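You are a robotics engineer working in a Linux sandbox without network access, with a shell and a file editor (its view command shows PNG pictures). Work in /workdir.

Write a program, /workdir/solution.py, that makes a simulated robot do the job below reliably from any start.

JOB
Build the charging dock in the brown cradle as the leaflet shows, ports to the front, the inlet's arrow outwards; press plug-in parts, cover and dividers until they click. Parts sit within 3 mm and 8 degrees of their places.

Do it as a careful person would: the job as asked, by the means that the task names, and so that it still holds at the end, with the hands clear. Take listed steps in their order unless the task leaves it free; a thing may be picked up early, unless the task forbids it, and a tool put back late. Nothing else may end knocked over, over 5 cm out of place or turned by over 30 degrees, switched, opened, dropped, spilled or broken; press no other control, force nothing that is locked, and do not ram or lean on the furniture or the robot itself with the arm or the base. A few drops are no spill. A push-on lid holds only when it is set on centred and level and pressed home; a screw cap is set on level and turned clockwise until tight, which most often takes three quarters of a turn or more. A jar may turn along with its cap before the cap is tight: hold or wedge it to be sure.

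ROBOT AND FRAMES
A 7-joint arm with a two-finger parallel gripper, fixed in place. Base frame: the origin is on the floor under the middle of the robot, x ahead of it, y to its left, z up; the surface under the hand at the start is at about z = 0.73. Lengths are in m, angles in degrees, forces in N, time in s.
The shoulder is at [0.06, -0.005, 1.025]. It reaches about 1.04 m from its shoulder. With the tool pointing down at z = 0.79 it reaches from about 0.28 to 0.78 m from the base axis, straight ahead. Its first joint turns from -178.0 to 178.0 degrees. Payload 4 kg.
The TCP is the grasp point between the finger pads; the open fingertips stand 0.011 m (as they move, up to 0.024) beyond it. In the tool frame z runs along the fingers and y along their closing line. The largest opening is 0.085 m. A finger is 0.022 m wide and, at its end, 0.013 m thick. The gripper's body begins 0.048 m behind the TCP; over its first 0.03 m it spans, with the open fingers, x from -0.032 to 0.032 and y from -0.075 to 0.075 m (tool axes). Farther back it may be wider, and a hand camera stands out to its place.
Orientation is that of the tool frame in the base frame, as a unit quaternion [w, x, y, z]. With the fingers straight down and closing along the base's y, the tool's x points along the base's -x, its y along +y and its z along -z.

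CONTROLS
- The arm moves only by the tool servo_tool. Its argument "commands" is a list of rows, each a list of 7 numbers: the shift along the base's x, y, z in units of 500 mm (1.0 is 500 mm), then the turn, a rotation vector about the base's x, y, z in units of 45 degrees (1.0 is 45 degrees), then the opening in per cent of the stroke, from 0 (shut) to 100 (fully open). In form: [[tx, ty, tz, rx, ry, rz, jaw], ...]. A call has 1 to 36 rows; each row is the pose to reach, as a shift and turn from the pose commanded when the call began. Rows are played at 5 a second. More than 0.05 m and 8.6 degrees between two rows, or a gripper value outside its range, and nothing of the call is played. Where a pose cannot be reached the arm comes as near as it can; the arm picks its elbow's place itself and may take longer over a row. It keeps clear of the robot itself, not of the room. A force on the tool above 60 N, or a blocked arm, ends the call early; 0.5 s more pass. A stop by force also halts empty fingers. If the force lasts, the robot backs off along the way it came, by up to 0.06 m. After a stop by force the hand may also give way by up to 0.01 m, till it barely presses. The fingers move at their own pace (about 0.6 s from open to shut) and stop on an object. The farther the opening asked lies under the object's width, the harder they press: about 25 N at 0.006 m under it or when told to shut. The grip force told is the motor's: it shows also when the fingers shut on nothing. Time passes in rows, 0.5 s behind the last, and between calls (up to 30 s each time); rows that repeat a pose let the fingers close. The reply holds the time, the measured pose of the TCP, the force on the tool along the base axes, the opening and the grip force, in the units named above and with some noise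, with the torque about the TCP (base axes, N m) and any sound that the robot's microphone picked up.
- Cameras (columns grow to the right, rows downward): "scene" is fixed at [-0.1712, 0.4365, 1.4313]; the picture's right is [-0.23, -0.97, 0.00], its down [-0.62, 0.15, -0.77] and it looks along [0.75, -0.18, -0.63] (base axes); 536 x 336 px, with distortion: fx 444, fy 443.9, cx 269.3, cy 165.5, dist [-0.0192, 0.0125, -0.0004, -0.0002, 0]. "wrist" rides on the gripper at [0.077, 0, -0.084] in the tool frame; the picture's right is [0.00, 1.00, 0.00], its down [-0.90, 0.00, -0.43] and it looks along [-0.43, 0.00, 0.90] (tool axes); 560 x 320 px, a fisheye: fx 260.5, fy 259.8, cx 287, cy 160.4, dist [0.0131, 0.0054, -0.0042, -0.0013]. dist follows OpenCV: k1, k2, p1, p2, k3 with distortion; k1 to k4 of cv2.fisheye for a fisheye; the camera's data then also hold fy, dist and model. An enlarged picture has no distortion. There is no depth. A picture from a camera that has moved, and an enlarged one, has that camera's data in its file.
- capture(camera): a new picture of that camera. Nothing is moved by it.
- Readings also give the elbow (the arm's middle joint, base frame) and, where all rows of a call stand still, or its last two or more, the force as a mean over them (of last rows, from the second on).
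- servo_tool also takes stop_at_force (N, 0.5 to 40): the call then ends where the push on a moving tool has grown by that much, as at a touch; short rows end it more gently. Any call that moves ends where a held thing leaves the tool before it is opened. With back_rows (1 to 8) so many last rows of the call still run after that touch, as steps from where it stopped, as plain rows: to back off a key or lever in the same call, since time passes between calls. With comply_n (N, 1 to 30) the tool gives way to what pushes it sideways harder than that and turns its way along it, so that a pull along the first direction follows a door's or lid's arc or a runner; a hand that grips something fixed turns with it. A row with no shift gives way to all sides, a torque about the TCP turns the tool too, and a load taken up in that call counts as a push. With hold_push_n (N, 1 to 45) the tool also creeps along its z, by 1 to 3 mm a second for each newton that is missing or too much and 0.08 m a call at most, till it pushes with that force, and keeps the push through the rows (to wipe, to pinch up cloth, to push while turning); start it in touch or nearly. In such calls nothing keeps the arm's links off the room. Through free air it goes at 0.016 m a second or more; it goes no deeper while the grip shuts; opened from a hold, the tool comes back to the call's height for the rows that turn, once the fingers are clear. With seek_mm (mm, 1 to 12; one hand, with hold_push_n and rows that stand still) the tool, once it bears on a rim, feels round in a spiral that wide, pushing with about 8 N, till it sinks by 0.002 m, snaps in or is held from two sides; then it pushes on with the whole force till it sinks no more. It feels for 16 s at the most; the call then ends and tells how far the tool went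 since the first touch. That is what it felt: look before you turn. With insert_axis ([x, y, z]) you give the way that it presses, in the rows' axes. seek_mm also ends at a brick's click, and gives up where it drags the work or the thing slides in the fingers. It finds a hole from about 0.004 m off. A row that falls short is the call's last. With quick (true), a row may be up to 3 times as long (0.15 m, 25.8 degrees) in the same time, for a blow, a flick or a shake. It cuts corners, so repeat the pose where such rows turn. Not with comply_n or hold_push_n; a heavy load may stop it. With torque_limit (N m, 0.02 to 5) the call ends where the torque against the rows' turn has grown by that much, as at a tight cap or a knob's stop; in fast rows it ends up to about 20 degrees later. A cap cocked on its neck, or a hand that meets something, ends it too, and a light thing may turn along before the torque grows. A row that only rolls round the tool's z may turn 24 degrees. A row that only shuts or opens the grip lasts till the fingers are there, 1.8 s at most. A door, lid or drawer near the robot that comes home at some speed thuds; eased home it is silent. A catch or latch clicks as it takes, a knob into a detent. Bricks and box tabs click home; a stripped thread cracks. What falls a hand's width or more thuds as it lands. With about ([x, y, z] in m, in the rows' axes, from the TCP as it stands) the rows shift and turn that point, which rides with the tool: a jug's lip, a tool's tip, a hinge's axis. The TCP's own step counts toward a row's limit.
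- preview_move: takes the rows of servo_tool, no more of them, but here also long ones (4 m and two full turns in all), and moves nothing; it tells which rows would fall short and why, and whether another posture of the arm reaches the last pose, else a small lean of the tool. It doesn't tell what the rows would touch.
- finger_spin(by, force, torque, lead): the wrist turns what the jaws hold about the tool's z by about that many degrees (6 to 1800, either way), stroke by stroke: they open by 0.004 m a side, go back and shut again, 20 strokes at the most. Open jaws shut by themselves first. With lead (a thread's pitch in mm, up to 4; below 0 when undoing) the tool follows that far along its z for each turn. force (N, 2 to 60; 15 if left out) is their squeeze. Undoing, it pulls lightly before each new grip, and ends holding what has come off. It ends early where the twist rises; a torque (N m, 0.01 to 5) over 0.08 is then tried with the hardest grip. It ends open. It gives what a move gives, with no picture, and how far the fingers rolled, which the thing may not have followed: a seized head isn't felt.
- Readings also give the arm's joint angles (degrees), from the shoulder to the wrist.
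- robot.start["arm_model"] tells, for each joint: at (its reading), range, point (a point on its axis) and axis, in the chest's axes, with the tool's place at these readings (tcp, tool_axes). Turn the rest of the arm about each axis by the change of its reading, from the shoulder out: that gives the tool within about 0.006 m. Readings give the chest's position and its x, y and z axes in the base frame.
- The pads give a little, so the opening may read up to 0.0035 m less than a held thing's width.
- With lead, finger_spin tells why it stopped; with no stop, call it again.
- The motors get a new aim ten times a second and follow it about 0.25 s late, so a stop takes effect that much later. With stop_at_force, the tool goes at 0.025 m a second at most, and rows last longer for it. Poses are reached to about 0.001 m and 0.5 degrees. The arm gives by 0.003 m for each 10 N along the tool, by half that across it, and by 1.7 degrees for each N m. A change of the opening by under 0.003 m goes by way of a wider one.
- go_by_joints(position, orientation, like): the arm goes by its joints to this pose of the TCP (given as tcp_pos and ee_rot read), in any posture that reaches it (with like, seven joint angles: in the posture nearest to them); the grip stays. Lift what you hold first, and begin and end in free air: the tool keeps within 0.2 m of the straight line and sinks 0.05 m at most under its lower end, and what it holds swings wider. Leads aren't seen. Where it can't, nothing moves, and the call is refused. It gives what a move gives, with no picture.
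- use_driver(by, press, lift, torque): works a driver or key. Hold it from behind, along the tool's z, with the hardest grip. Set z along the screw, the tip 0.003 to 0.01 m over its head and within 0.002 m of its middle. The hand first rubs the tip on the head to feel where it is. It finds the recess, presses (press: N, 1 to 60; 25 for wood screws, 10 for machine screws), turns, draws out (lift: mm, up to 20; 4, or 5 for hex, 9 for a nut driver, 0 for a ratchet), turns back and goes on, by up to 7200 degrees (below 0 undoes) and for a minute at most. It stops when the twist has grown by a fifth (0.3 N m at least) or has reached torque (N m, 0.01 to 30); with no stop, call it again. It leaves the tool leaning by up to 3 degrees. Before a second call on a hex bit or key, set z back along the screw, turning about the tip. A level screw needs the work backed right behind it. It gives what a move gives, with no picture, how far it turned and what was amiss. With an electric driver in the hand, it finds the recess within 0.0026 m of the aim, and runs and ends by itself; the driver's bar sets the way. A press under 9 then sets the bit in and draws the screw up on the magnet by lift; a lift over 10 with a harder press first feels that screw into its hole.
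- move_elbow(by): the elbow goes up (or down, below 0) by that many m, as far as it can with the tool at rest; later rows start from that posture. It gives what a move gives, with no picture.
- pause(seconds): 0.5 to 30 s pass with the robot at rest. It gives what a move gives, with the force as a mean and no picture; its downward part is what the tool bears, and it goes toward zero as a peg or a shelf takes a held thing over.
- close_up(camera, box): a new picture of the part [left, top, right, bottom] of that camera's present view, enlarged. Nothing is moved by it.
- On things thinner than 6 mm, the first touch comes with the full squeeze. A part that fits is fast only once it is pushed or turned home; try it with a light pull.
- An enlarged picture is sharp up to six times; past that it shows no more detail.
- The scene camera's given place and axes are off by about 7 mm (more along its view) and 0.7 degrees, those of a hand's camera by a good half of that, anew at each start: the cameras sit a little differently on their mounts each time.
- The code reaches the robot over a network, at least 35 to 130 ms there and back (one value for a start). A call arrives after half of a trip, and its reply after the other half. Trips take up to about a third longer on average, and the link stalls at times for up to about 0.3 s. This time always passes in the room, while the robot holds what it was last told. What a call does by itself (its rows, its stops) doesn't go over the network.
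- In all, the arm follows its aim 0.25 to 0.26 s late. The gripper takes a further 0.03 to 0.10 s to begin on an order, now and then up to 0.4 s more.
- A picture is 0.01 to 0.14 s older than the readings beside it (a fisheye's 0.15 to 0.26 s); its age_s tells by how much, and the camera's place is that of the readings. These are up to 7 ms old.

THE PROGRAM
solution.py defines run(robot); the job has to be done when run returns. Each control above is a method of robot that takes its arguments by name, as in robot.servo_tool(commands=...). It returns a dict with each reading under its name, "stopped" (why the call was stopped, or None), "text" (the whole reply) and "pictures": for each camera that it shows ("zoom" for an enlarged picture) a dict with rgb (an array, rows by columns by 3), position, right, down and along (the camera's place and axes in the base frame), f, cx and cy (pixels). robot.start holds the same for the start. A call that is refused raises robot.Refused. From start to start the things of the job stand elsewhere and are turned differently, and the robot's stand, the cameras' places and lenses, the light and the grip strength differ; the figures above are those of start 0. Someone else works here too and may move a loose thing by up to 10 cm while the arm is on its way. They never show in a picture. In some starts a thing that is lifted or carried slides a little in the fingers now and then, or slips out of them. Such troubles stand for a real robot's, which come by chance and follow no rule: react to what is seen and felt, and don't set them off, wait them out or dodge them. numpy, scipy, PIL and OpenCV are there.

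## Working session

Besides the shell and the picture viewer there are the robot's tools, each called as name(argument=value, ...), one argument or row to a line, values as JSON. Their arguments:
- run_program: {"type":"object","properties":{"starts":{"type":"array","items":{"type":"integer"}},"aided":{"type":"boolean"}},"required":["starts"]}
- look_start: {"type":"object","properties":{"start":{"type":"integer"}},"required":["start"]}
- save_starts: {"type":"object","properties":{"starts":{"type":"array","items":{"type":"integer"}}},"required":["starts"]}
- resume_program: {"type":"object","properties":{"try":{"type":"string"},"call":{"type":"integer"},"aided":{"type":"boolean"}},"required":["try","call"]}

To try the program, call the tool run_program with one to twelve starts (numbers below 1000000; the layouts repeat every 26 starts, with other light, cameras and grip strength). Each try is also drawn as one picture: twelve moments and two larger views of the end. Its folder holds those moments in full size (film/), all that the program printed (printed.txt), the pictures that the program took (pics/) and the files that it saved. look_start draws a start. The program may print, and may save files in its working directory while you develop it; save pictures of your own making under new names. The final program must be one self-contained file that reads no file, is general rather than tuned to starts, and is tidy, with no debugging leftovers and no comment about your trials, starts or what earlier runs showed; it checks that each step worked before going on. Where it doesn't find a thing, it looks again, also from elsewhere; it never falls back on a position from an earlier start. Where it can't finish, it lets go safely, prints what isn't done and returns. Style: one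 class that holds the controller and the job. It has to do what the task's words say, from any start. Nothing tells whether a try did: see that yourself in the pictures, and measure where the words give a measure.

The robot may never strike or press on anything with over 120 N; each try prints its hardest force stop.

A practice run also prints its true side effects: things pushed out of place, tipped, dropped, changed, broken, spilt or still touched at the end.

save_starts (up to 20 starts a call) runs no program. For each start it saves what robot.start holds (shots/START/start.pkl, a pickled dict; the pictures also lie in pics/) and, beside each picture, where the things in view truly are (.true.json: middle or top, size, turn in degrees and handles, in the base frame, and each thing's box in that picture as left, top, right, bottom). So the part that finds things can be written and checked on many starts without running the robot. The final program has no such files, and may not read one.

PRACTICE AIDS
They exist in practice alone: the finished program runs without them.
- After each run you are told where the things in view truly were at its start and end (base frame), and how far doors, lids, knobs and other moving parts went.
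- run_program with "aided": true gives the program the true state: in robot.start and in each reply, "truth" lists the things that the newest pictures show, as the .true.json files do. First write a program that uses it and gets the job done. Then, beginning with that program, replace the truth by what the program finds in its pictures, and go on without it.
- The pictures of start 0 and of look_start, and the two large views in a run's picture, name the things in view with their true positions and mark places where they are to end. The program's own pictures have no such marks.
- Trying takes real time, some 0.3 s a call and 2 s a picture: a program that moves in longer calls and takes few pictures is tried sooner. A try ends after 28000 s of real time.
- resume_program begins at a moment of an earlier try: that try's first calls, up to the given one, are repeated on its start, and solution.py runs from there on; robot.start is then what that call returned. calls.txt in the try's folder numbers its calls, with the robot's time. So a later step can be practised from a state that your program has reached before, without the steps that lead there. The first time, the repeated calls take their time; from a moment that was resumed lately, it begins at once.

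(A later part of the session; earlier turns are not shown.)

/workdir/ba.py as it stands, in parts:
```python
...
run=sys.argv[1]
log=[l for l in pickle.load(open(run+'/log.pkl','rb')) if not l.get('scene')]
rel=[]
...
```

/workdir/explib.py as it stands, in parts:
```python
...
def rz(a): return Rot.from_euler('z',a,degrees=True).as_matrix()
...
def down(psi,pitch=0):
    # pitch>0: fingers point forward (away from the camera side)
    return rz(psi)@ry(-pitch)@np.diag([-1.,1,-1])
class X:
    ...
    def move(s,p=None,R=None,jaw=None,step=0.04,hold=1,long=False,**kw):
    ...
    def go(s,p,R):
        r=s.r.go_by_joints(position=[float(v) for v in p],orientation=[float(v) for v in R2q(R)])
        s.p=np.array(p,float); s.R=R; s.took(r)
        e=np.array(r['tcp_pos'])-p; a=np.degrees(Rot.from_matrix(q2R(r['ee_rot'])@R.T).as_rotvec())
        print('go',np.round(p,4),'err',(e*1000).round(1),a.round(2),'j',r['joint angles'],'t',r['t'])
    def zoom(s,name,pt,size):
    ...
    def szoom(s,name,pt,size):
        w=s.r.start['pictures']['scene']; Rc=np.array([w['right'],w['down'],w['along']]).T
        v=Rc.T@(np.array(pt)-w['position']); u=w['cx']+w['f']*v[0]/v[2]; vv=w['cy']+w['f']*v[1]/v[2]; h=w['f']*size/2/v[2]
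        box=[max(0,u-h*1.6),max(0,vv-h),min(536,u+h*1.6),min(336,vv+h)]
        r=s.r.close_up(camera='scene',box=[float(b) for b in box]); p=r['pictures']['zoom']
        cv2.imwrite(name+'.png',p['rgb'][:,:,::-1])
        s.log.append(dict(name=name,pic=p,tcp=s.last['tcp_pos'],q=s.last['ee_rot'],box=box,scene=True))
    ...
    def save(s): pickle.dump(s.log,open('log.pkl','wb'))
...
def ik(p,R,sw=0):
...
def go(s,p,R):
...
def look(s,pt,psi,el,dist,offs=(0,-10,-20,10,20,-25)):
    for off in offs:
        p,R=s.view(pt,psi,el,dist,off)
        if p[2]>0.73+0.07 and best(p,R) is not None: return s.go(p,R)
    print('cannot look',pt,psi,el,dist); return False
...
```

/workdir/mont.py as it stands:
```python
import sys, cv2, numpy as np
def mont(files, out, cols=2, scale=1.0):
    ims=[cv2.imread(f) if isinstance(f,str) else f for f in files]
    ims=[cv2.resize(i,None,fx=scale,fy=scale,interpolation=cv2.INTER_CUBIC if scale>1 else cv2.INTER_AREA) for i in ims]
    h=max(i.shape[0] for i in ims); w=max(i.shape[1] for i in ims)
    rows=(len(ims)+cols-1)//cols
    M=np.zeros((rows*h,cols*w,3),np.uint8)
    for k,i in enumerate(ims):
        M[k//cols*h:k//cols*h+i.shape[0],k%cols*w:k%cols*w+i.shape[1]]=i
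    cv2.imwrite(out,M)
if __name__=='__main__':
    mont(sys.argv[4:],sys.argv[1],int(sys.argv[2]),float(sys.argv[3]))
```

```bash
cd /workdir; cat > ortho.py <<'EOF'
import pickle,sys,numpy as np,cv2
from explib import *
def pose(p,R=np.eye(3)):
    T=np.eye(4); T[:3,:3]=R; T[:3,3]=p; return T
def camT(p,x=np.zeros(6)):
    R=Rot.from_matrix(np.array([p['right'],p['down'],p['along']]).T).as_matrix()
    return pose(p['position']*1000,R)@pose(x[:3],Rot.from_rotvec(np.radians(x[3:6])).as_matrix())
def ortho(p,T,xr,yr,z,s,x=np.zeros(6),tick=10,grid=True):
    xs=np.arange(xr[0],xr[1],1/s); ys=np.arange(yr[1],yr[0],-1/s); X_,Y_=np.meshgrid(xs,ys)
    Q=np.stack([X_,Y_,0*X_+z,0*X_+1],-1)@(np.linalg.inv(camT(p,x))@T).T
    im=cv2.remap(p['rgb'][:,:,::-1].copy(),(Q[...,0]/Q[...,2]*p['f']+p['cx']).astype('f4'),(Q[...,1]/Q[...,2]*p['f']+p['cy']).astype('f4'),cv2.INTER_CUBIC)
    if grid:
      for a in range(int(np.ceil(xr[0]/tick))*tick,int(xr[1]),tick):
        u=int((a-xr[0])*s); cv2.putText(im,str(a),(u-8,12),0,0.35,(0,255,255))
        for b in range(int(np.ceil(yr[0]/tick))*tick,int(yr[1]),tick):
            v=int((yr[1]-b)*s); cv2.circle(im,(u,v),1,(0,0,255),-1); cv2.putText(im,str(b),(0,v+4),0,0.35,(0,255,255))
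    return im
def load(run): return {l['name']:l for l in pickle.load(open(run+'/log.pkl','rb'))}
EOF
python3 - <<'EOF'
from ortho import *
L=load('runs/005_start0'); W=pose([403,423,730],rz(-45))
ims=[ortho(L['cradle']['pic'],W,(50,330),(40,170),16,5),ortho(L['tray0']['pic'],W,(-100,180),(-100,40),12,5)]
ims[1]=np.maximum(ims[1],0)
b=ortho(L['tray2']['pic'],W,(20,300),(-100,40),12,5)
cv2.imwrite('tmp/a.png',np.vstack(ims+[b]))
EOF
```

```text
(no output)
```

View /workdir/tmp/a.png

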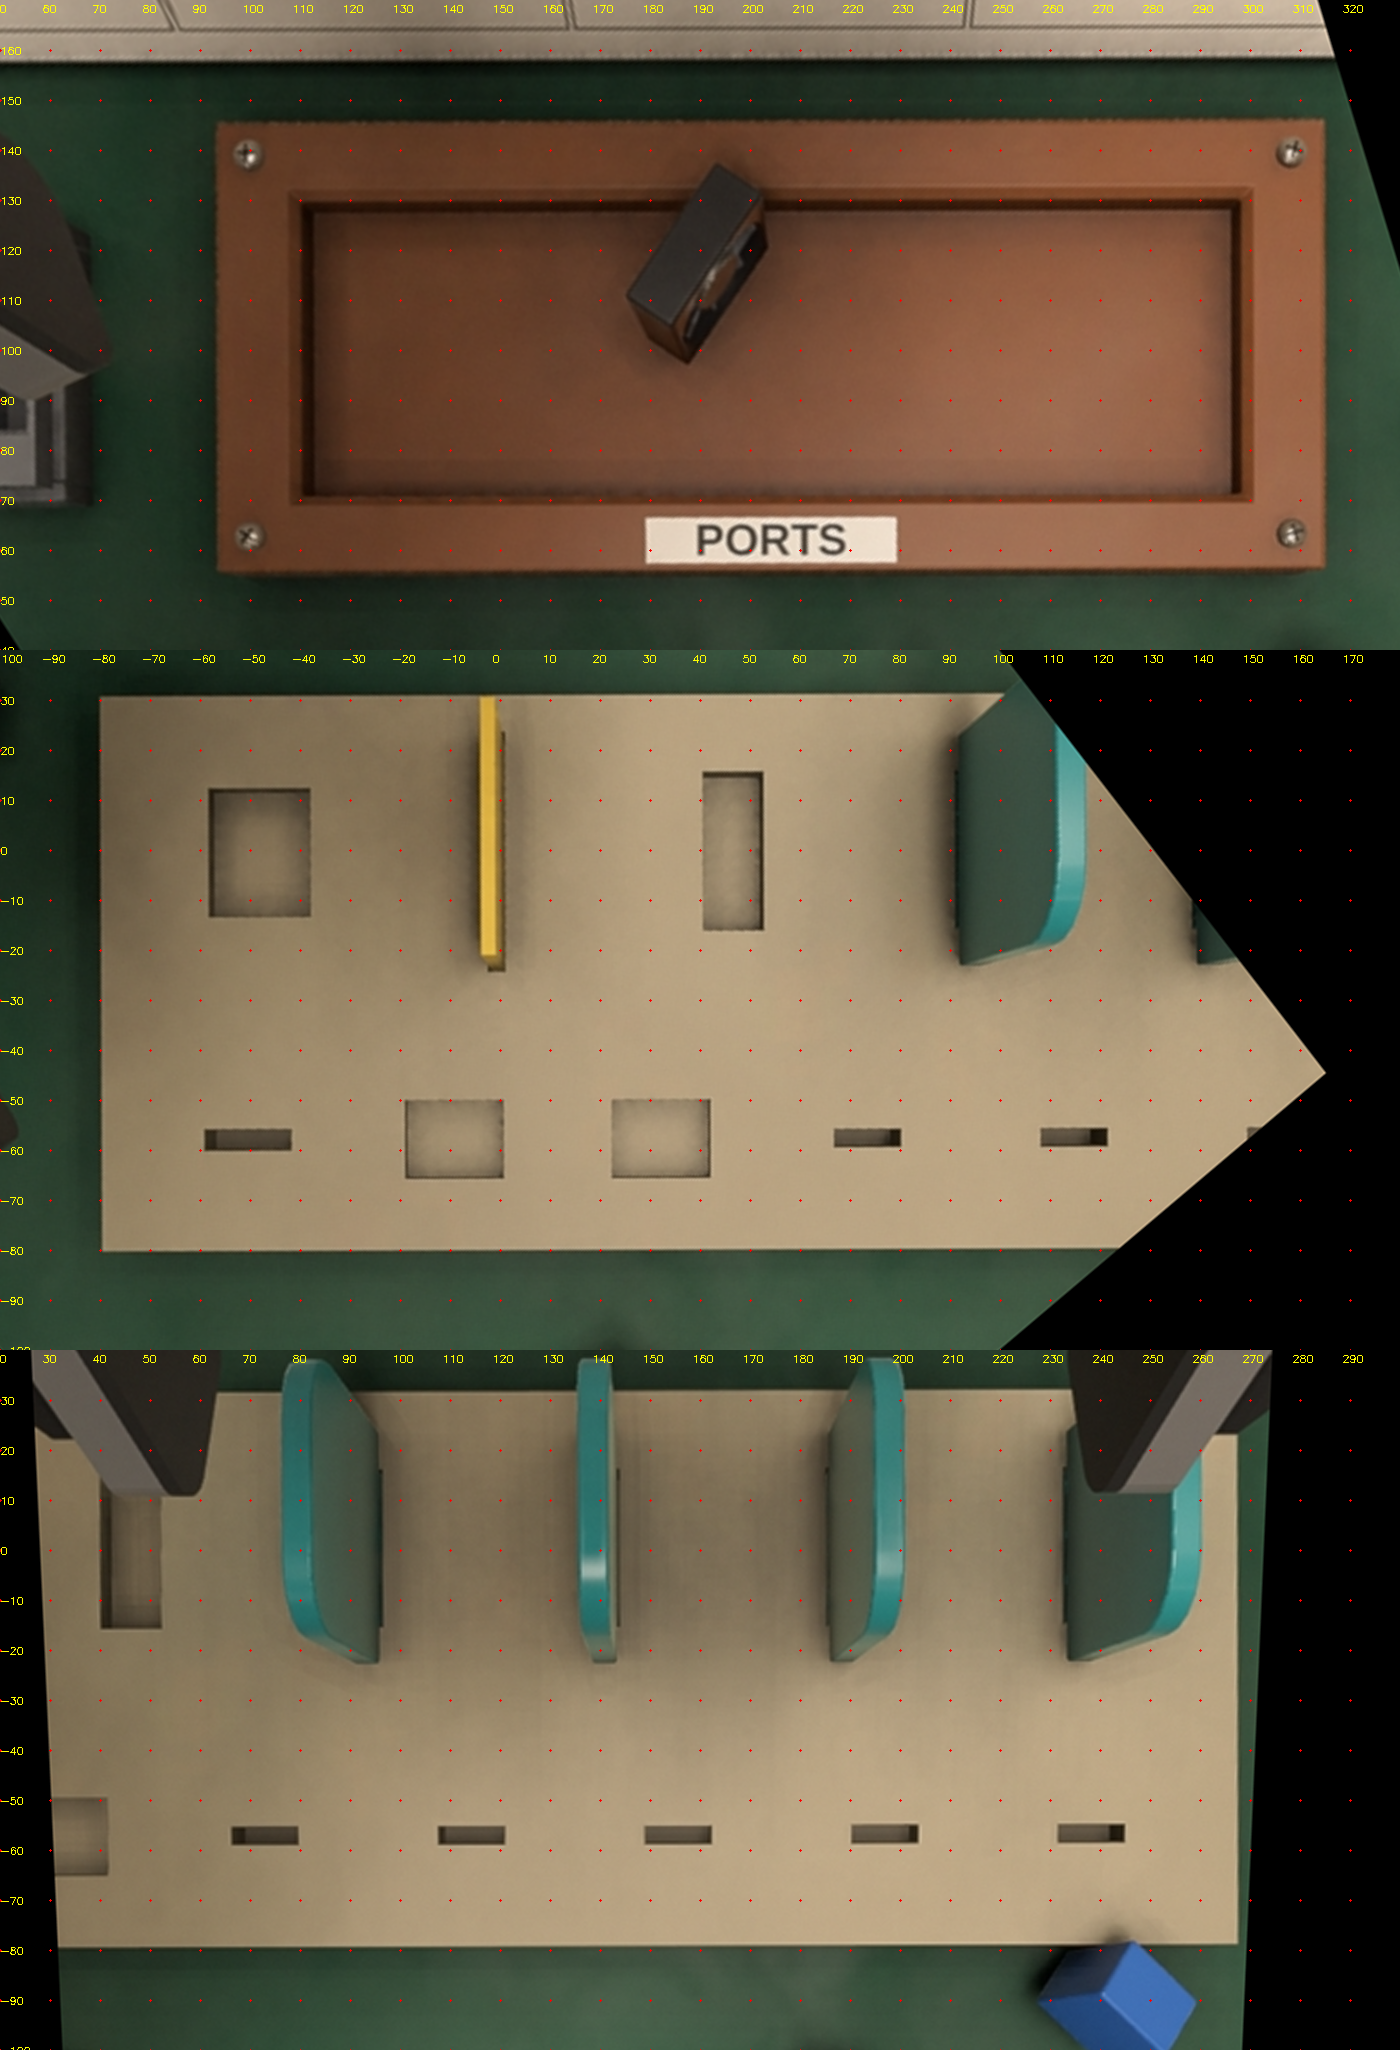

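```bash
cd /workdir; python3 - <<'EOF'
from ortho import *
L=load('runs/005_start0')
ims=[ortho(L['case']['pic'],pose([449,518,730],rz(-45)),(-105,105),(-35,35),17,7),
ortho(L['cover']['pic'],pose([685,75,730],rz(133)),(-105,105),(-35,35),36,7),
ortho(L['board']['pic'],pose([808,141,730],rz(-104)),(-70,70),(-30,30),1.6,10.5,tick=5)]
cv2.imwrite('tmp/a.png',np.vstack([i[:,:1470] for i in ims]))
EOF
```

```text
(no output)
```

View /workdir/tmp/a.png

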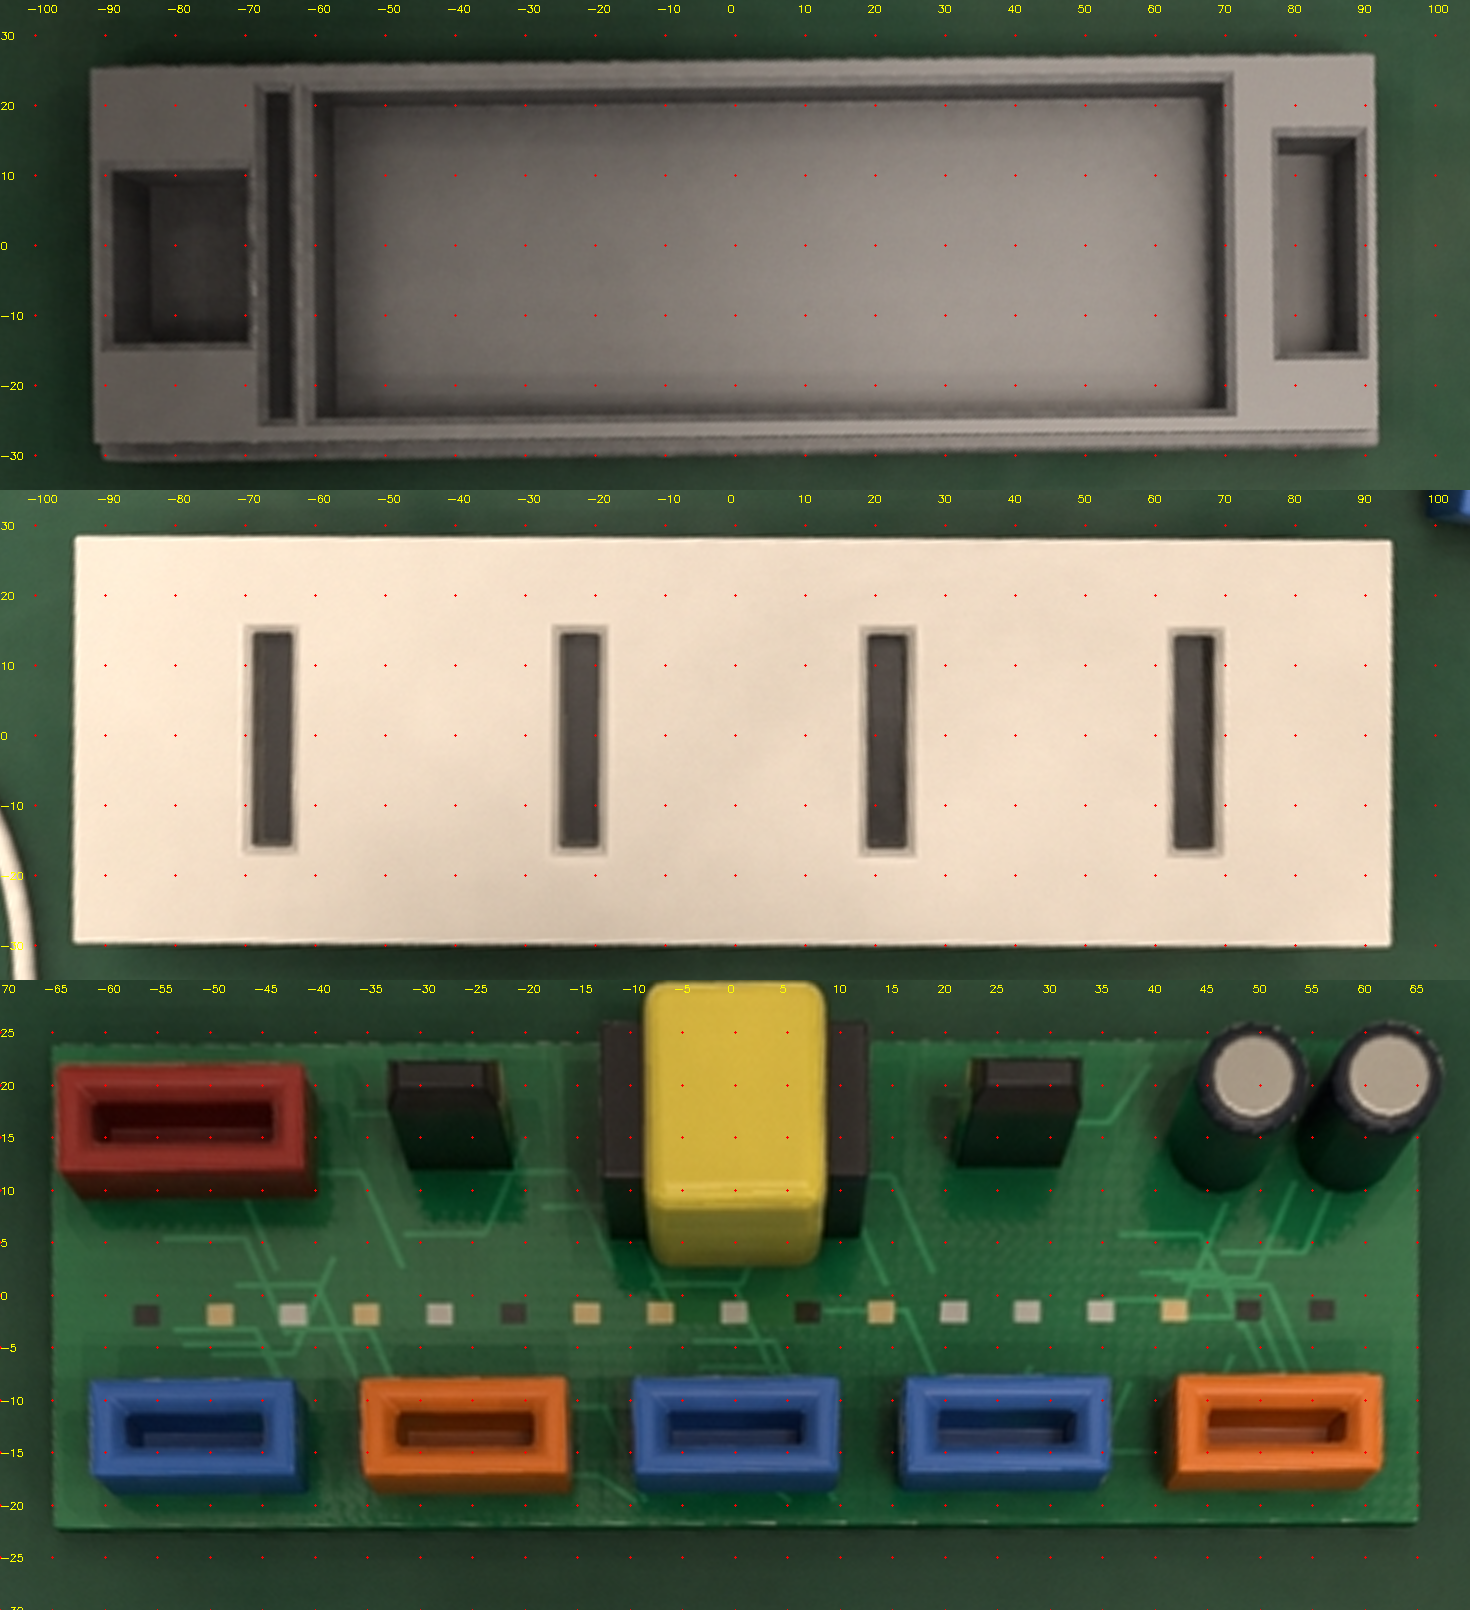

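```bash
cd /workdir; cat > e1.py <<'EOF'
def run(robot):
    x=X(robot); t0=time.time()
    o=np.array([0.403,0.423,0.73]); B=rz(-45)
    P=lambda a,b,c=0: o+B@np.array([a,b,c])/1000
    U=lambda r:((B.T@(np.array(r['tcp_pos'])-o))*1000).round(1)
    sc=robot.start['pictures']['scene']['position']
    p=np.array([0.36,0.25,1.0]); v=p+[0,0,0.05]-sc; v/=np.linalg.norm(v)
    az=np.degrees(np.arctan2(v[1],v[0])); el=np.degrees(np.arcsin(-v[2]))
    R=down(az,-el)
    x.go(p,R)
    for j in (100,20):
        x.move(jaw=j,hold=5); x.szoom(f'front{j}',p-R[:,2]*0.045,0.15)
    x.move(R=R@rz(90),hold=3); x.szoom('side',p-R[:,2]*0.08,0.22)
    x.move(jaw=0,hold=5); x.szoom('side0',p-R[:,2]*0.0,0.08)
    x.move(P(100,-110,150),down(45-90),hold=2)
    for j in (0,10,20,35,70,100):
        x.move(P(100,-110,30),jaw=j,hold=4)
        x.zoom(f'tip{j}',x.p+[0,0,-0.015],0.04 if j<30 else 0.11)
        r=x.move(P(100,-110,5),stop_at_force=3,step=0.001)
        r2=robot.pause(seconds=0.5)
        print('TOUCH',j,r['width'],U(r),r['ft_force'],U(r2),r2['ft_force'])
        if j==0: print(r['text'])
    # thickness: closing line along bench y, push at the tray's front edge
    x.move(P(100,-110,40),jaw=20,hold=3)
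    for h in (10,7,4,1.5):
        x.move(P(100,-108,24+h),hold=2)
        r=x.move(P(100,-90,24+h),stop_at_force=3,step=0.001); r2=robot.pause(seconds=0.5)
        print('SIDE',h,r['width'],U(r),r['ft_force'],U(r2),r2['ft_force'])
    x.move(P(100,-108,60),hold=1)
    x.move(R=down(45-180),hold=1)
    x.move(P(100,-100,30),hold=2)
    r=x.move(P(100,-85,30),stop_at_force=3,step=0.001); r2=robot.pause(seconds=0.5)
    print('WIDE',r['width'],U(r),r['ft_force'],U(r2),r2['ft_force'])
    x.move(P(100,-100,60),hold=1)
    for pt in ((100,-70),(204,63),(204,100)):
        x.move(P(*pt,100),hold=1)
        if pt==(204,100): pt=(260,100); x.move(P(*pt,100),hold=1)
        if pt==(204,63): pt=(250,62); x.move(P(*pt,100),down(45-180),hold=1)
        x.move(P(*pt,46),hold=1)
        r=x.move(P(*pt,25),stop_at_force=3,step=0.001); r2=robot.pause(seconds=0.5)
        print('TOP',pt,r['width'],U(r),r['ft_force'],U(r2),r2['ft_force'])
        x.move(P(*pt,100),hold=1)
    for pt,psi,pi in (((450,-50),-90,0),((450,-50),-170,0),((-100,-50),-170,0),((-100,-50),-90,30),((200,-60),-90,45),((200,-60),-180,-50),((200,-60),-180,0),((200,-60),-270,0)):
        x.move(P(*pt,130),down(45+psi,pi),hold=2); print('    mine',ik(x.p,x.R).round())
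    x.save(); print(time.time()-t0)
EOF
cat explib.py e1.py > solution.py
```

```text
(no output)
```

run_program(
  starts=[0],
)

```text
start 0: the program ran to its end; ended at 139 s after 78 calls; force stops 0; side effects: none; picture: runs/007_start0/film.png
truly, at the start (base frame, m): dock case middle [0.449, 0.518, 0.738], turned -45.0 degrees; main board middle [0.808, 0.141, 0.739], turned -104.0 degrees; mains inlet middle [0.342, 0.529, 0.743], turned -143.0 degrees; insulating wall middle [0.403, 0.423, 0.751], turned -45.0 degrees; small fan middle [0.619, 0.368, 0.753], turned -80.0 degrees; fuse carrier middle [0.508, 0.631, 0.742], turned -118.0 degrees; heat sink middle [0.646, 0.218, 0.743], turned -82.0 degrees; heat sink middle [0.455, 0.208, 0.743], turned -66.0 degrees; blue port module middle [0.51, 0.189, 0.742], turned 91.0 degrees; orange port module middle [0.341, 0.323, 0.743], turned -94.0 degrees; blue port module middle [0.57, 0.14, 0.738], turned 34.0 degrees; blue port module middle [0.714, 0.232, 0.737], turned 140.0 degrees; orange port module middle [0.724, 0.182, 0.743], turned -11.0 degrees; dock cover middle [0.685, 0.075, 0.748], turned 133.0 degrees; teal divider middle [0.47, 0.356, 0.765], turned -45.0 degrees; teal divider middle [0.503, 0.323, 0.765], turned -45.0 degrees
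truly, at the end (base frame, m): dock case middle [0.449, 0.518, 0.738], turned -45.0 degrees; main board middle [0.808, 0.141, 0.739], turned -104.0 degrees; mains inlet middle [0.342, 0.529, 0.743], turned -143.0 degrees; insulating wall middle [0.41, 0.429, 0.751], turned -45.0 degrees; small fan middle [0.619, 0.368, 0.753], turned -80.0 degrees; fuse carrier middle [0.508, 0.631, 0.742], turned -118.0 degrees; heat sink middle [0.646, 0.218, 0.743], turned -82.0 degrees; heat sink middle [0.455, 0.208, 0.743], turned -66.0 degrees; blue port module middle [0.514, 0.19, 0.739], turned 93.0 degrees; orange port module middle [0.341, 0.323, 0.743], turned -94.0 degrees; blue port module middle [0.57, 0.14, 0.738], turned 34.0 degrees; blue port module middle [0.714, 0.232, 0.737], turned 140.0 degrees; orange port module middle [0.724, 0.182, 0.743], turned -11.0 degrees; dock cover middle [0.685, 0.075, 0.748], turned 133.0 degrees; teal divider middle [0.477, 0.363, 0.765], turned -45.0 degrees; teal divider middle [0.51, 0.33, 0.765], turned -45.0 degrees
7.0] F [0.1, 0.4, -0.8] w 0.0177 0.0 t 103.4
move [0.6576 0.3099 0.83  ] err [ 1.1 -0.1 -2. ] [0. 0. 0.] j [37.9, 63.8, 33.6, 44.7, -30.6, 77.7, 30.6] F [-0.1, -0.2, 0.1] w 0.0177 0.1 t 104.6
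move [0.6576 0.3099 0.776 ] err [ 0.5  0.4 -2.1] [ 0.04 -0.11 -0.  ] j [38.0, 67.1, 32.1, 47.7, -31.0, 71.6, 31.4] F [-0.4, 0.2, 0.6] w 0.0177 0.1 t 105.8
STOP stopped in row 18: the force on the tool changed by as much as was asked; the commanded pose now lies on the row's line, as far along as the tool got
move [0.6576 0.3099 0.755 ] err [-0.2  0.   7.2] [0. 0. 0.] j [38.0, 67.8, 31.7, 48.3, -31.1, 70.3, 31.6] F [-0.2, 0.3, 0.5] w 0.0177 0.0 t 110.0
TOP (260, 100) 0.0177 [259.9  99.9  32.2] [-0.2, 0.3, 0.5] [259.9 100.1  32.2] [-0.2, -0.8, 0.7]
move [0.6576 0.3099 0.83  ] err [-1.5  0.  -0.5] [ 0.04 -0.11 -0.  ] j [37.7, 63.0, 31.8, 45.6, -28.9, 76.9, 30.0] F [-0.2, 0.0, -0.9] w 0.0177 0.1 t 112.3
move [0.6858 0.0694 0.86  ] err [-0.3  0.1 -0.7] [ 0.11 -0.04 -0.54] j [12.2, 52.9, 14.4, 58.3, -12.3, 70.1, 135.3] F [0.4, -0.2, -0.5] w 0.0177 0.0 t 115.7
    mine [  6.  53.  -0.  58.  -0.  70. 129.]
move [0.6858 0.0694 0.86  ] err [ 0.3 -0.7  0.2] [ 0.26  0.   -0.08] j [18.8, 54.7, 30.8, 58.4, -26.1, 72.9, 63.3] F [-0.6, 1.5, -0.8] w 0.0177 0.1 t 118.8
    mine [ 6. 53. -0. 58. -0. 70. 49.]
move [0.2969 0.4584 0.86  ] err [ 1.4  0.6 -1.4] [0.26 0.   0.03] j [81.8, 41.3, 32.7, 88.5, -25.2, 57.5, 13.0] F [0.0, 0.0, 0.1] w 0.0177 0.0 t 122.6
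    mine [63. 38. -0. 88. -0. 54. -8.]
move [0.2969 0.4584 0.86  ] err [ 1.1 -0.8  0.4] [ 0.1  -0.16 -0.12] j [89.7, 50.4, 24.5, 74.8, 8.5, 71.4, 60.0] F [-0.7, -0.4, 0.5] w 0.0177 0.0 t 125.8
    mine [77. 49. -0. 74. 26. 76. 47.]
move [0.502  0.2392 0.86  ] err [ 1.  -0.2  1.3] [-0.09 -0.27  0.09] j [76.3, 48.4, 36.4, 98.6, 26.4, 46.1, 66.0] F [-0.6, 0.3, -0.6] w 0.0177 0.1 t 128.4
    mine [54. 44. -0. 98. 53. 61. 44.]
move [0.502  0.2392 0.86  ] err [ 0.6 -0.4  0.1] [0.01 0.04 0.05] j [-22.3, 49.4, -52.8, 135.9, -11.6, -35.2, 53.7] F [0.4, 0.6, 0.3] w 0.0177 0.0 t 132.7
    mine [  15.   35.   -0.  137. -146.   43.  174.]
move [0.502  0.2392 0.86  ] err [1.5 0.1 0.2] [-0.04  0.11 -0.08] j [37.4, 37.4, 14.8, 90.6, -11.1, 53.5, 26.0] F [-0.5, -0.1, -1.0] w 0.0177 0.1 t 135.4
    mine [28. 37. -0. 91.  0. 53. 17.]
move [0.502  0.2392 0.86  ] err [ 0.  -0.4  0.5] [ 0.04  0.11 -0.18] j [50.4, 40.5, 36.7, 91.5, -27.5, 57.3, -50.4] F [-0.4, -0.3, -0.8] w 0.0177 0.1 t 138.8
    mine [ 28.  37.  -0.  91.   0.  53. -73.]
160.48943066596985
```

```bash
cd /workdir/runs/006*; grep -v '^move\|^STOP' printed.txt | cut -c1-200; grep -m2 STOP printed.txt; tail -17 printed.txt | cut -c1-150;  python3 ../../mont.py ../../tmp/a.png 3 1.1 front100.png front20.png side.png side0.png tip0.png tip20.png
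```

```text
bash: cd: /workdir/runs/006*: No such file or directory
grep: printed.txt: No such file or directory
grep: printed.txt: No such file or directory
tail: cannot open 'printed.txt' for reading: No such file or directory
python3.13: can't open file '/workdir/../../mont.py': [Errno 2] No such file or directory
```

```bash
cd /workdir/runs/007*; grep -v '^move\|^STOP\|mine' printed.txt | cut -c1-200; python3 ../../mont.py ../../tmp/a.png 3 1.1 front100.png front20.png side.png side0.png tip0.png tip20.png
```

```text
go [0.36 0.25 1.  ] err [ 0.3 -0.1  0.4] [-0.1   0.13  0.11] j [22.8, 31.0, 0.6, 83.3, -22.1, 92.6, 142.9] dq [ 0.  0.  1. -0. -0.  0.  0.] t 2.9
TOUCH 0 0.0 [ 100.3 -110.1   24.1] [1.6, 0.0, 0.6] [ 100.4 -110.2   24.1] [-0.1, 0.5, 0.0]
t: 20.3
tcp_pos: [0.3961, 0.2742, 0.7541]
ee_rot: [0.0, 0.384, 0.923, 0.001]
ft_force: [1.6, 0.0, 0.6]
moment: [0.01, -0.01, 0.01]
width: 0.0
gripper_force: 19.8
joint angles: [44.3, 41.8, 7.8, 109.4, -10.9, 29.4, 105.9]
elbow: [0.2661, 0.1938, 1.3374]
joints allow a turn about the tool's z of: [330.0, -140.0]
chest position: [0.0001, 0.0002, 1.0247]
chest axes: [[1.0, 0.0, 0.0], [0.0, 1.0, 0.0], [0.0, 0.0, 1.0]]
stopped in row 9: the force on the tool changed by as much as was asked; the commanded pose now lies on the row's line, as far along as the tool got
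TOUCH 10 0.0081 [  99.8 -110.3   24.1] [-0.6, -0.2, 1.1] [  99.8 -110.2   24.1] [-0.8, -0.6, 0.1]
TOUCH 20 0.0167 [ 100.  -109.9   24.2] [0.4, 0.2, 0.3] [ 100.1 -109.8   24.3] [0.0, -0.6, -0.3]
TOUCH 35 0.0301 [  99.6 -109.3   23.5] [0.1, -0.3, -0.5] [  99.6 -109.2   23.6] [-0.2, 0.4, 0.2]
TOUCH 70 0.0603 [ 100.2 -110.2   31.9] [0.3, -0.3, 0.1] [ 100.2 -110.2   32. ] [0.3, 1.8, 2.0]
TOUCH 100 0.0851 [ 100.5 -110.2   24.6] [-0.6, 0.5, 0.5] [ 100.3 -110.6   24.8] [-1.1, 0.4, 1.5]
SIDE 10 0.017 [ 99.4 -90.8  33.8] [-0.3, 0.3, 1.2] [ 99.6 -90.8  33.8] [-1.2, -1.3, 1.0]
SIDE 7 0.0173 [ 99.4 -90.7  31. ] [-2.2, -1.2, 1.3] [ 99.5 -90.4  31.1] [-1.9, 0.0, 1.8]
SIDE 4 0.0173 [ 99.8 -90.7  27.9] [-0.5, -1.4, -0.1] [ 99.6 -90.5  27.9] [-0.3, -2.2, 0.2]
SIDE 1.5 0.017 [ 99.9 -90.6  25.3] [-1.9, -1.2, -0.2] [ 99.9 -90.6  25.3] [-2.4, -1.2, 0.6]
WIDE 0.0177 [ 99.6 -84.6  29.6] [-1.4, 0.1, 0.7] [ 99.6 -84.7  29.6] [0.4, -0.2, -0.2]
TOP (100, -70) 0.0177 [ 99.7 -70.   38.3] [-0.1, 0.0, 0.9] [ 99.8 -69.8  38.3] [-0.5, -0.2, 0.2]
TOP (250, 62) 0.0177 [249.3  61.8  40.1] [-0.2, -0.6, -0.3] [249.4  61.9  40.1] [0.1, -0.4, 0.5]
TOP (260, 100) 0.0177 [259.9  99.9  32.2] [-0.2, 0.3, 0.5] [259.9 100.1  32.2] [-0.2, -0.8, 0.7]
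160.48943066596985
```

View /workdir/tmp/a.png

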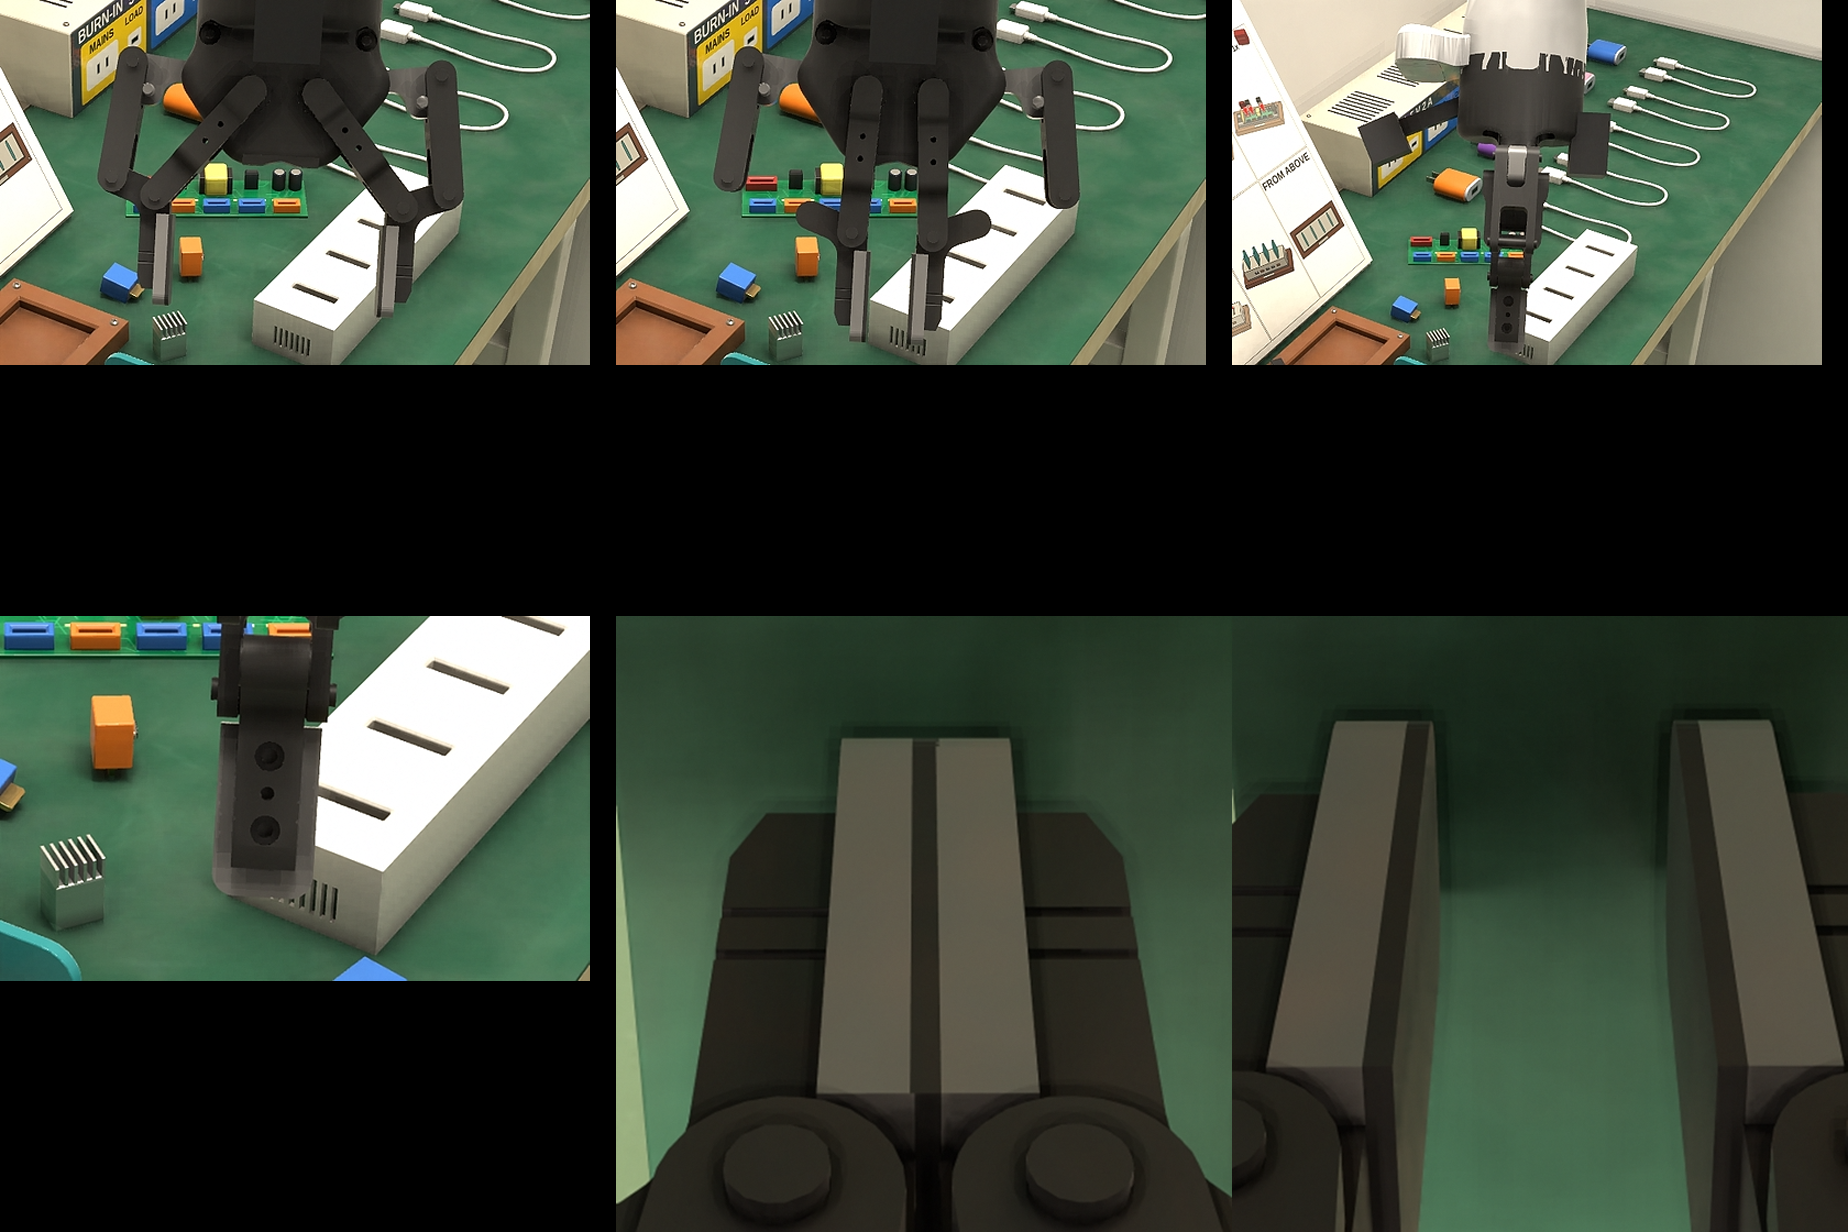

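```bash
cd /workdir; grep '^move' runs/007*/printed.txt | cut -c1-75 | sed -n '1,12p;18,36p'; cat > e1.py <<'EOF'
def run(robot):
    x=X(robot); t0=time.time()
    o=np.array([0.403,0.423,0.73]); B=rz(-45)
    P=lambda a,b,c=0: o+B@np.array([a,b,c])/1000
    r=robot.preview_move(commands=[[0,0,0,0,0,2.5,100],[0.2,0,0,0,0,4,100]]); print({k:v for k,v in r.items() if k!='text'}); print(r['text'])
    r=robot.preview_move(commands=[[0,0,0,0,0,-2.5,100],[0.2,0,0,0,0,-4,100]]); print(r['text'])
    r=robot.preview_move(commands=[[0.5,0,0,0,0,0,100],[1.2,0,0,0,0,0,100]]); print(r['text'])
    def settle():
        for i in range(3):
            r=robot.pause(seconds=0.5); print('     ',((r['tcp_pos']-x.p)*1000).round(1),end='')
        print(time.time()-t0)
    x.move(P(200,-30,150),down(-45),hold=0); settle()
    x.move(P(200,-30,100),down(-45),hold=0); settle()
    x.move(P(200,-30,98),down(-45),hold=0); settle()
    x.move(P(200.5,-30,98),down(-45),hold=0); settle()
    x.move(P(201,-30,98),down(-45),hold=0); settle()
    x.move(P(201,-30.5,98),down(-45),hold=0); settle()
    x.move(P(201,-31,98),down(-45),hold=0); settle()
    x.move(P(400,-31,150),down(-90),hold=0); settle()
    x.move(P(400,-31,100),down(-90),hold=0,step=0.01); settle()
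    r=robot.capture(camera='wrist'); print({k:v for k,v in r.items() if k!='pictures'})
    def L(pt,psi,el,dist,*zs):
        if x.look(pt,45+psi,el,dist):
            robot.pause(seconds=0.5)
            for z in zs: x.zoom(*z)
    L(P(485,86),-60,25,0.2,('board',P(485,86),0.15),('board_a',P(485-20,86+35),0.08),('board_b',P(485+20,86-35),0.08))
    L(P(445,-46,18),-60,60,0.26,('cover1',P(445,-46,18),0.22),('board2',P(485,86),0.15),('or2',P(397,56,13),0.05),('blue2',P(354,84,7),0.05),('sink2',P(316,26,13),0.05),('leafr',P(400,230,100),0.3))
    L(P(445,-46,18),-10,60,0.26,('cover2',P(445,-46,18),0.22),('board3',P(485,86),0.15),('or3',P(397,56,13),0.05),('blue3',P(354,84,7),0.05),('sink3',P(316,26,13),0.05))
    L(P(316,26,13),-90,5,0.22,('sink4',P(316,26,13),0.05),('or4',P(397,56,13),0.05),('blue4',P(354,84,7),0.05),('fix4',P(270,30,13),0.22))
    L(P(191,113,23),-80,50,0.2,('fan1',P(191,113,23),0.06),('fix5',P(191,60,13),0.25))
    L(P(100,20,13),-170,10,0.25,('fix6',P(100,30,13),0.28))
    L(P(-72,221,12),-70,55,0.2,('fuse1',P(-72,221,12),0.05),('leafl',P(20,230,100),0.3))
    L(P(-72,221,12),20,45,0.2,('fuse2',P(-72,221,12),0.05))
    L(P(-118,31,13),60,55,0.2,('inlet2',P(-118,31,13),0.06),('fix7',P(-30,30,13),0.25))
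    L(P(191,113,23),70,50,0.2,('fan2',P(191,113,23),0.06),('fix8',P(191,60,13),0.25))
    x.save(); print(time.time()-t0)
EOF
cat explib.py e1.py > solution.py
```

```text
move [0.36 0.25 1.  ] err [ 0.3 -0.2  0.1] [-0.08  0.24  0.11] j [22.8, 31.
move [0.36 0.25 1.  ] err [ 0.3 -0.2  0.1] [-0.08  0.24  0.11] j [22.8, 31.
move [0.36 0.25 1.  ] err [ 0.4 -0.2 -0.7] [0.1  0.25 0.08] j [34.8, 31.6, 
move [0.36 0.25 1.  ] err [ 0.4 -0.2 -0.7] [0.1  0.25 0.08] j [34.8, 31.6, 
move [0.3959 0.2745 0.88  ] err [-1.   0.2 -0.3] [ 0.21 -0.09 -0.18] j [47.
move [0.3959 0.2745 0.76  ] err [-0.5  0.1  2.6] [ 0.21 -0.09 -0.18] j [44.
move [0.3959 0.2745 0.735 ] err [ 0.2 -0.3 19.1] [ 0.11 -0.04 -0.18] j [44.
move [0.3959 0.2745 0.76  ] err [-0.2 -0.  -0.2] [ 0.11 -0.04 -0.  ] j [44.
move [0.3959 0.2745 0.735 ] err [-0.3 -0.1 19.1] [0. 0. 0.] j [44.3, 41.8, 
move [0.3959 0.2745 0.76  ] err [0.3 0.3 0. ] [ 0.11 -0.04 -0.  ] j [44.3, 
move [0.3959 0.2745 0.735 ] err [ 0.1  0.1 19.2] [0. 0. 0.] j [44.1, 41.8, 
move [0.3959 0.2745 0.76  ] err [ 0.2  0.2 -0.5] [0. 0. 0.] j [44.2, 41.1, 
move [0.3959 0.2745 0.77  ] err [-0.2 -0.4 -0.3] [-0.38  0.28 -0.  ] j [44.
move [0.3973 0.2759 0.764 ] err [0.3 0.2 0. ] [-0.34  0.39 -0.  ] j [44.4, 
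move [0.4101 0.2886 0.764 ] err [-1.  -0.1 -0.2] [-0.34  0.39 -0.  ] j [44.
move [0.3973 0.2759 0.761 ] err [1.2 0.3 0.5] [-0.38  0.28 -0.  ] j [44.1, 
move [0.4101 0.2886 0.761 ] err [-0.9 -0.   0. ] [-0.34  0.39 -0.  ] j [44.
move [0.3973 0.2759 0.758 ] err [0.1 0.7 0.3] [-0.38  0.28 -0.  ] j [43.9, 
move [0.4101 0.2886 0.758 ] err [-0.7 -0.3 -0.1] [-0.48  0.33 -0.  ] j [44.
move [0.3973 0.2759 0.7555] err [ 0.3 -0.5 -0.1] [-0.38  0.28 -0.  ] j [43.
move [0.4101 0.2886 0.7555] err [-0.5 -0.3 -0.2] [-0.34  0.39 -0.  ] j [44.
move [0.3973 0.2759 0.79  ] err [-0.3  1.1  1.1] [-0.27  0.24 -0.  ] j [44.
move [0.3973 0.2759 0.79  ] err [-0.  -0.1  0. ] [0.38 0.28 0.18] j [60.3, 
move [0.403  0.2816 0.76  ] err [-0.2 -0.1  0.3] [0.42 0.18 0.28] j [58.3, 
move [0.4136 0.2922 0.76  ] err [-0.   0.6 -0.4] [0.42 0.18 0.28] j [58.3, 
move [0.403  0.2816 0.79  ] err [-0.1 -0.6 -0.7] [0.42 0.18 0.28] j [60.4, 
move [0.4242 0.3028 0.83  ] err [-0.2  0.7 -0.1] [0.42 0.18 0.28] j [61.6, 
move [0.4242 0.3028 0.776 ] err [-0.1  1.6 -0.7] [0.42 0.18 0.28] j [59.6, 
move [0.4242 0.3028 0.755 ] err [-0.2  0.2 13.3] [0.42 0.18 0.28] j [59.1, 
move [0.4242 0.3028 0.83  ] err [-0.5 -0.5 -1.1] [0. 0. 0.] j [61.3, 39.9, 
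move [0.5918 0.3233 0.83  ] err [-2.  -0.3 -0.8] [-0.04  0.11  0.  ] j [45.
```

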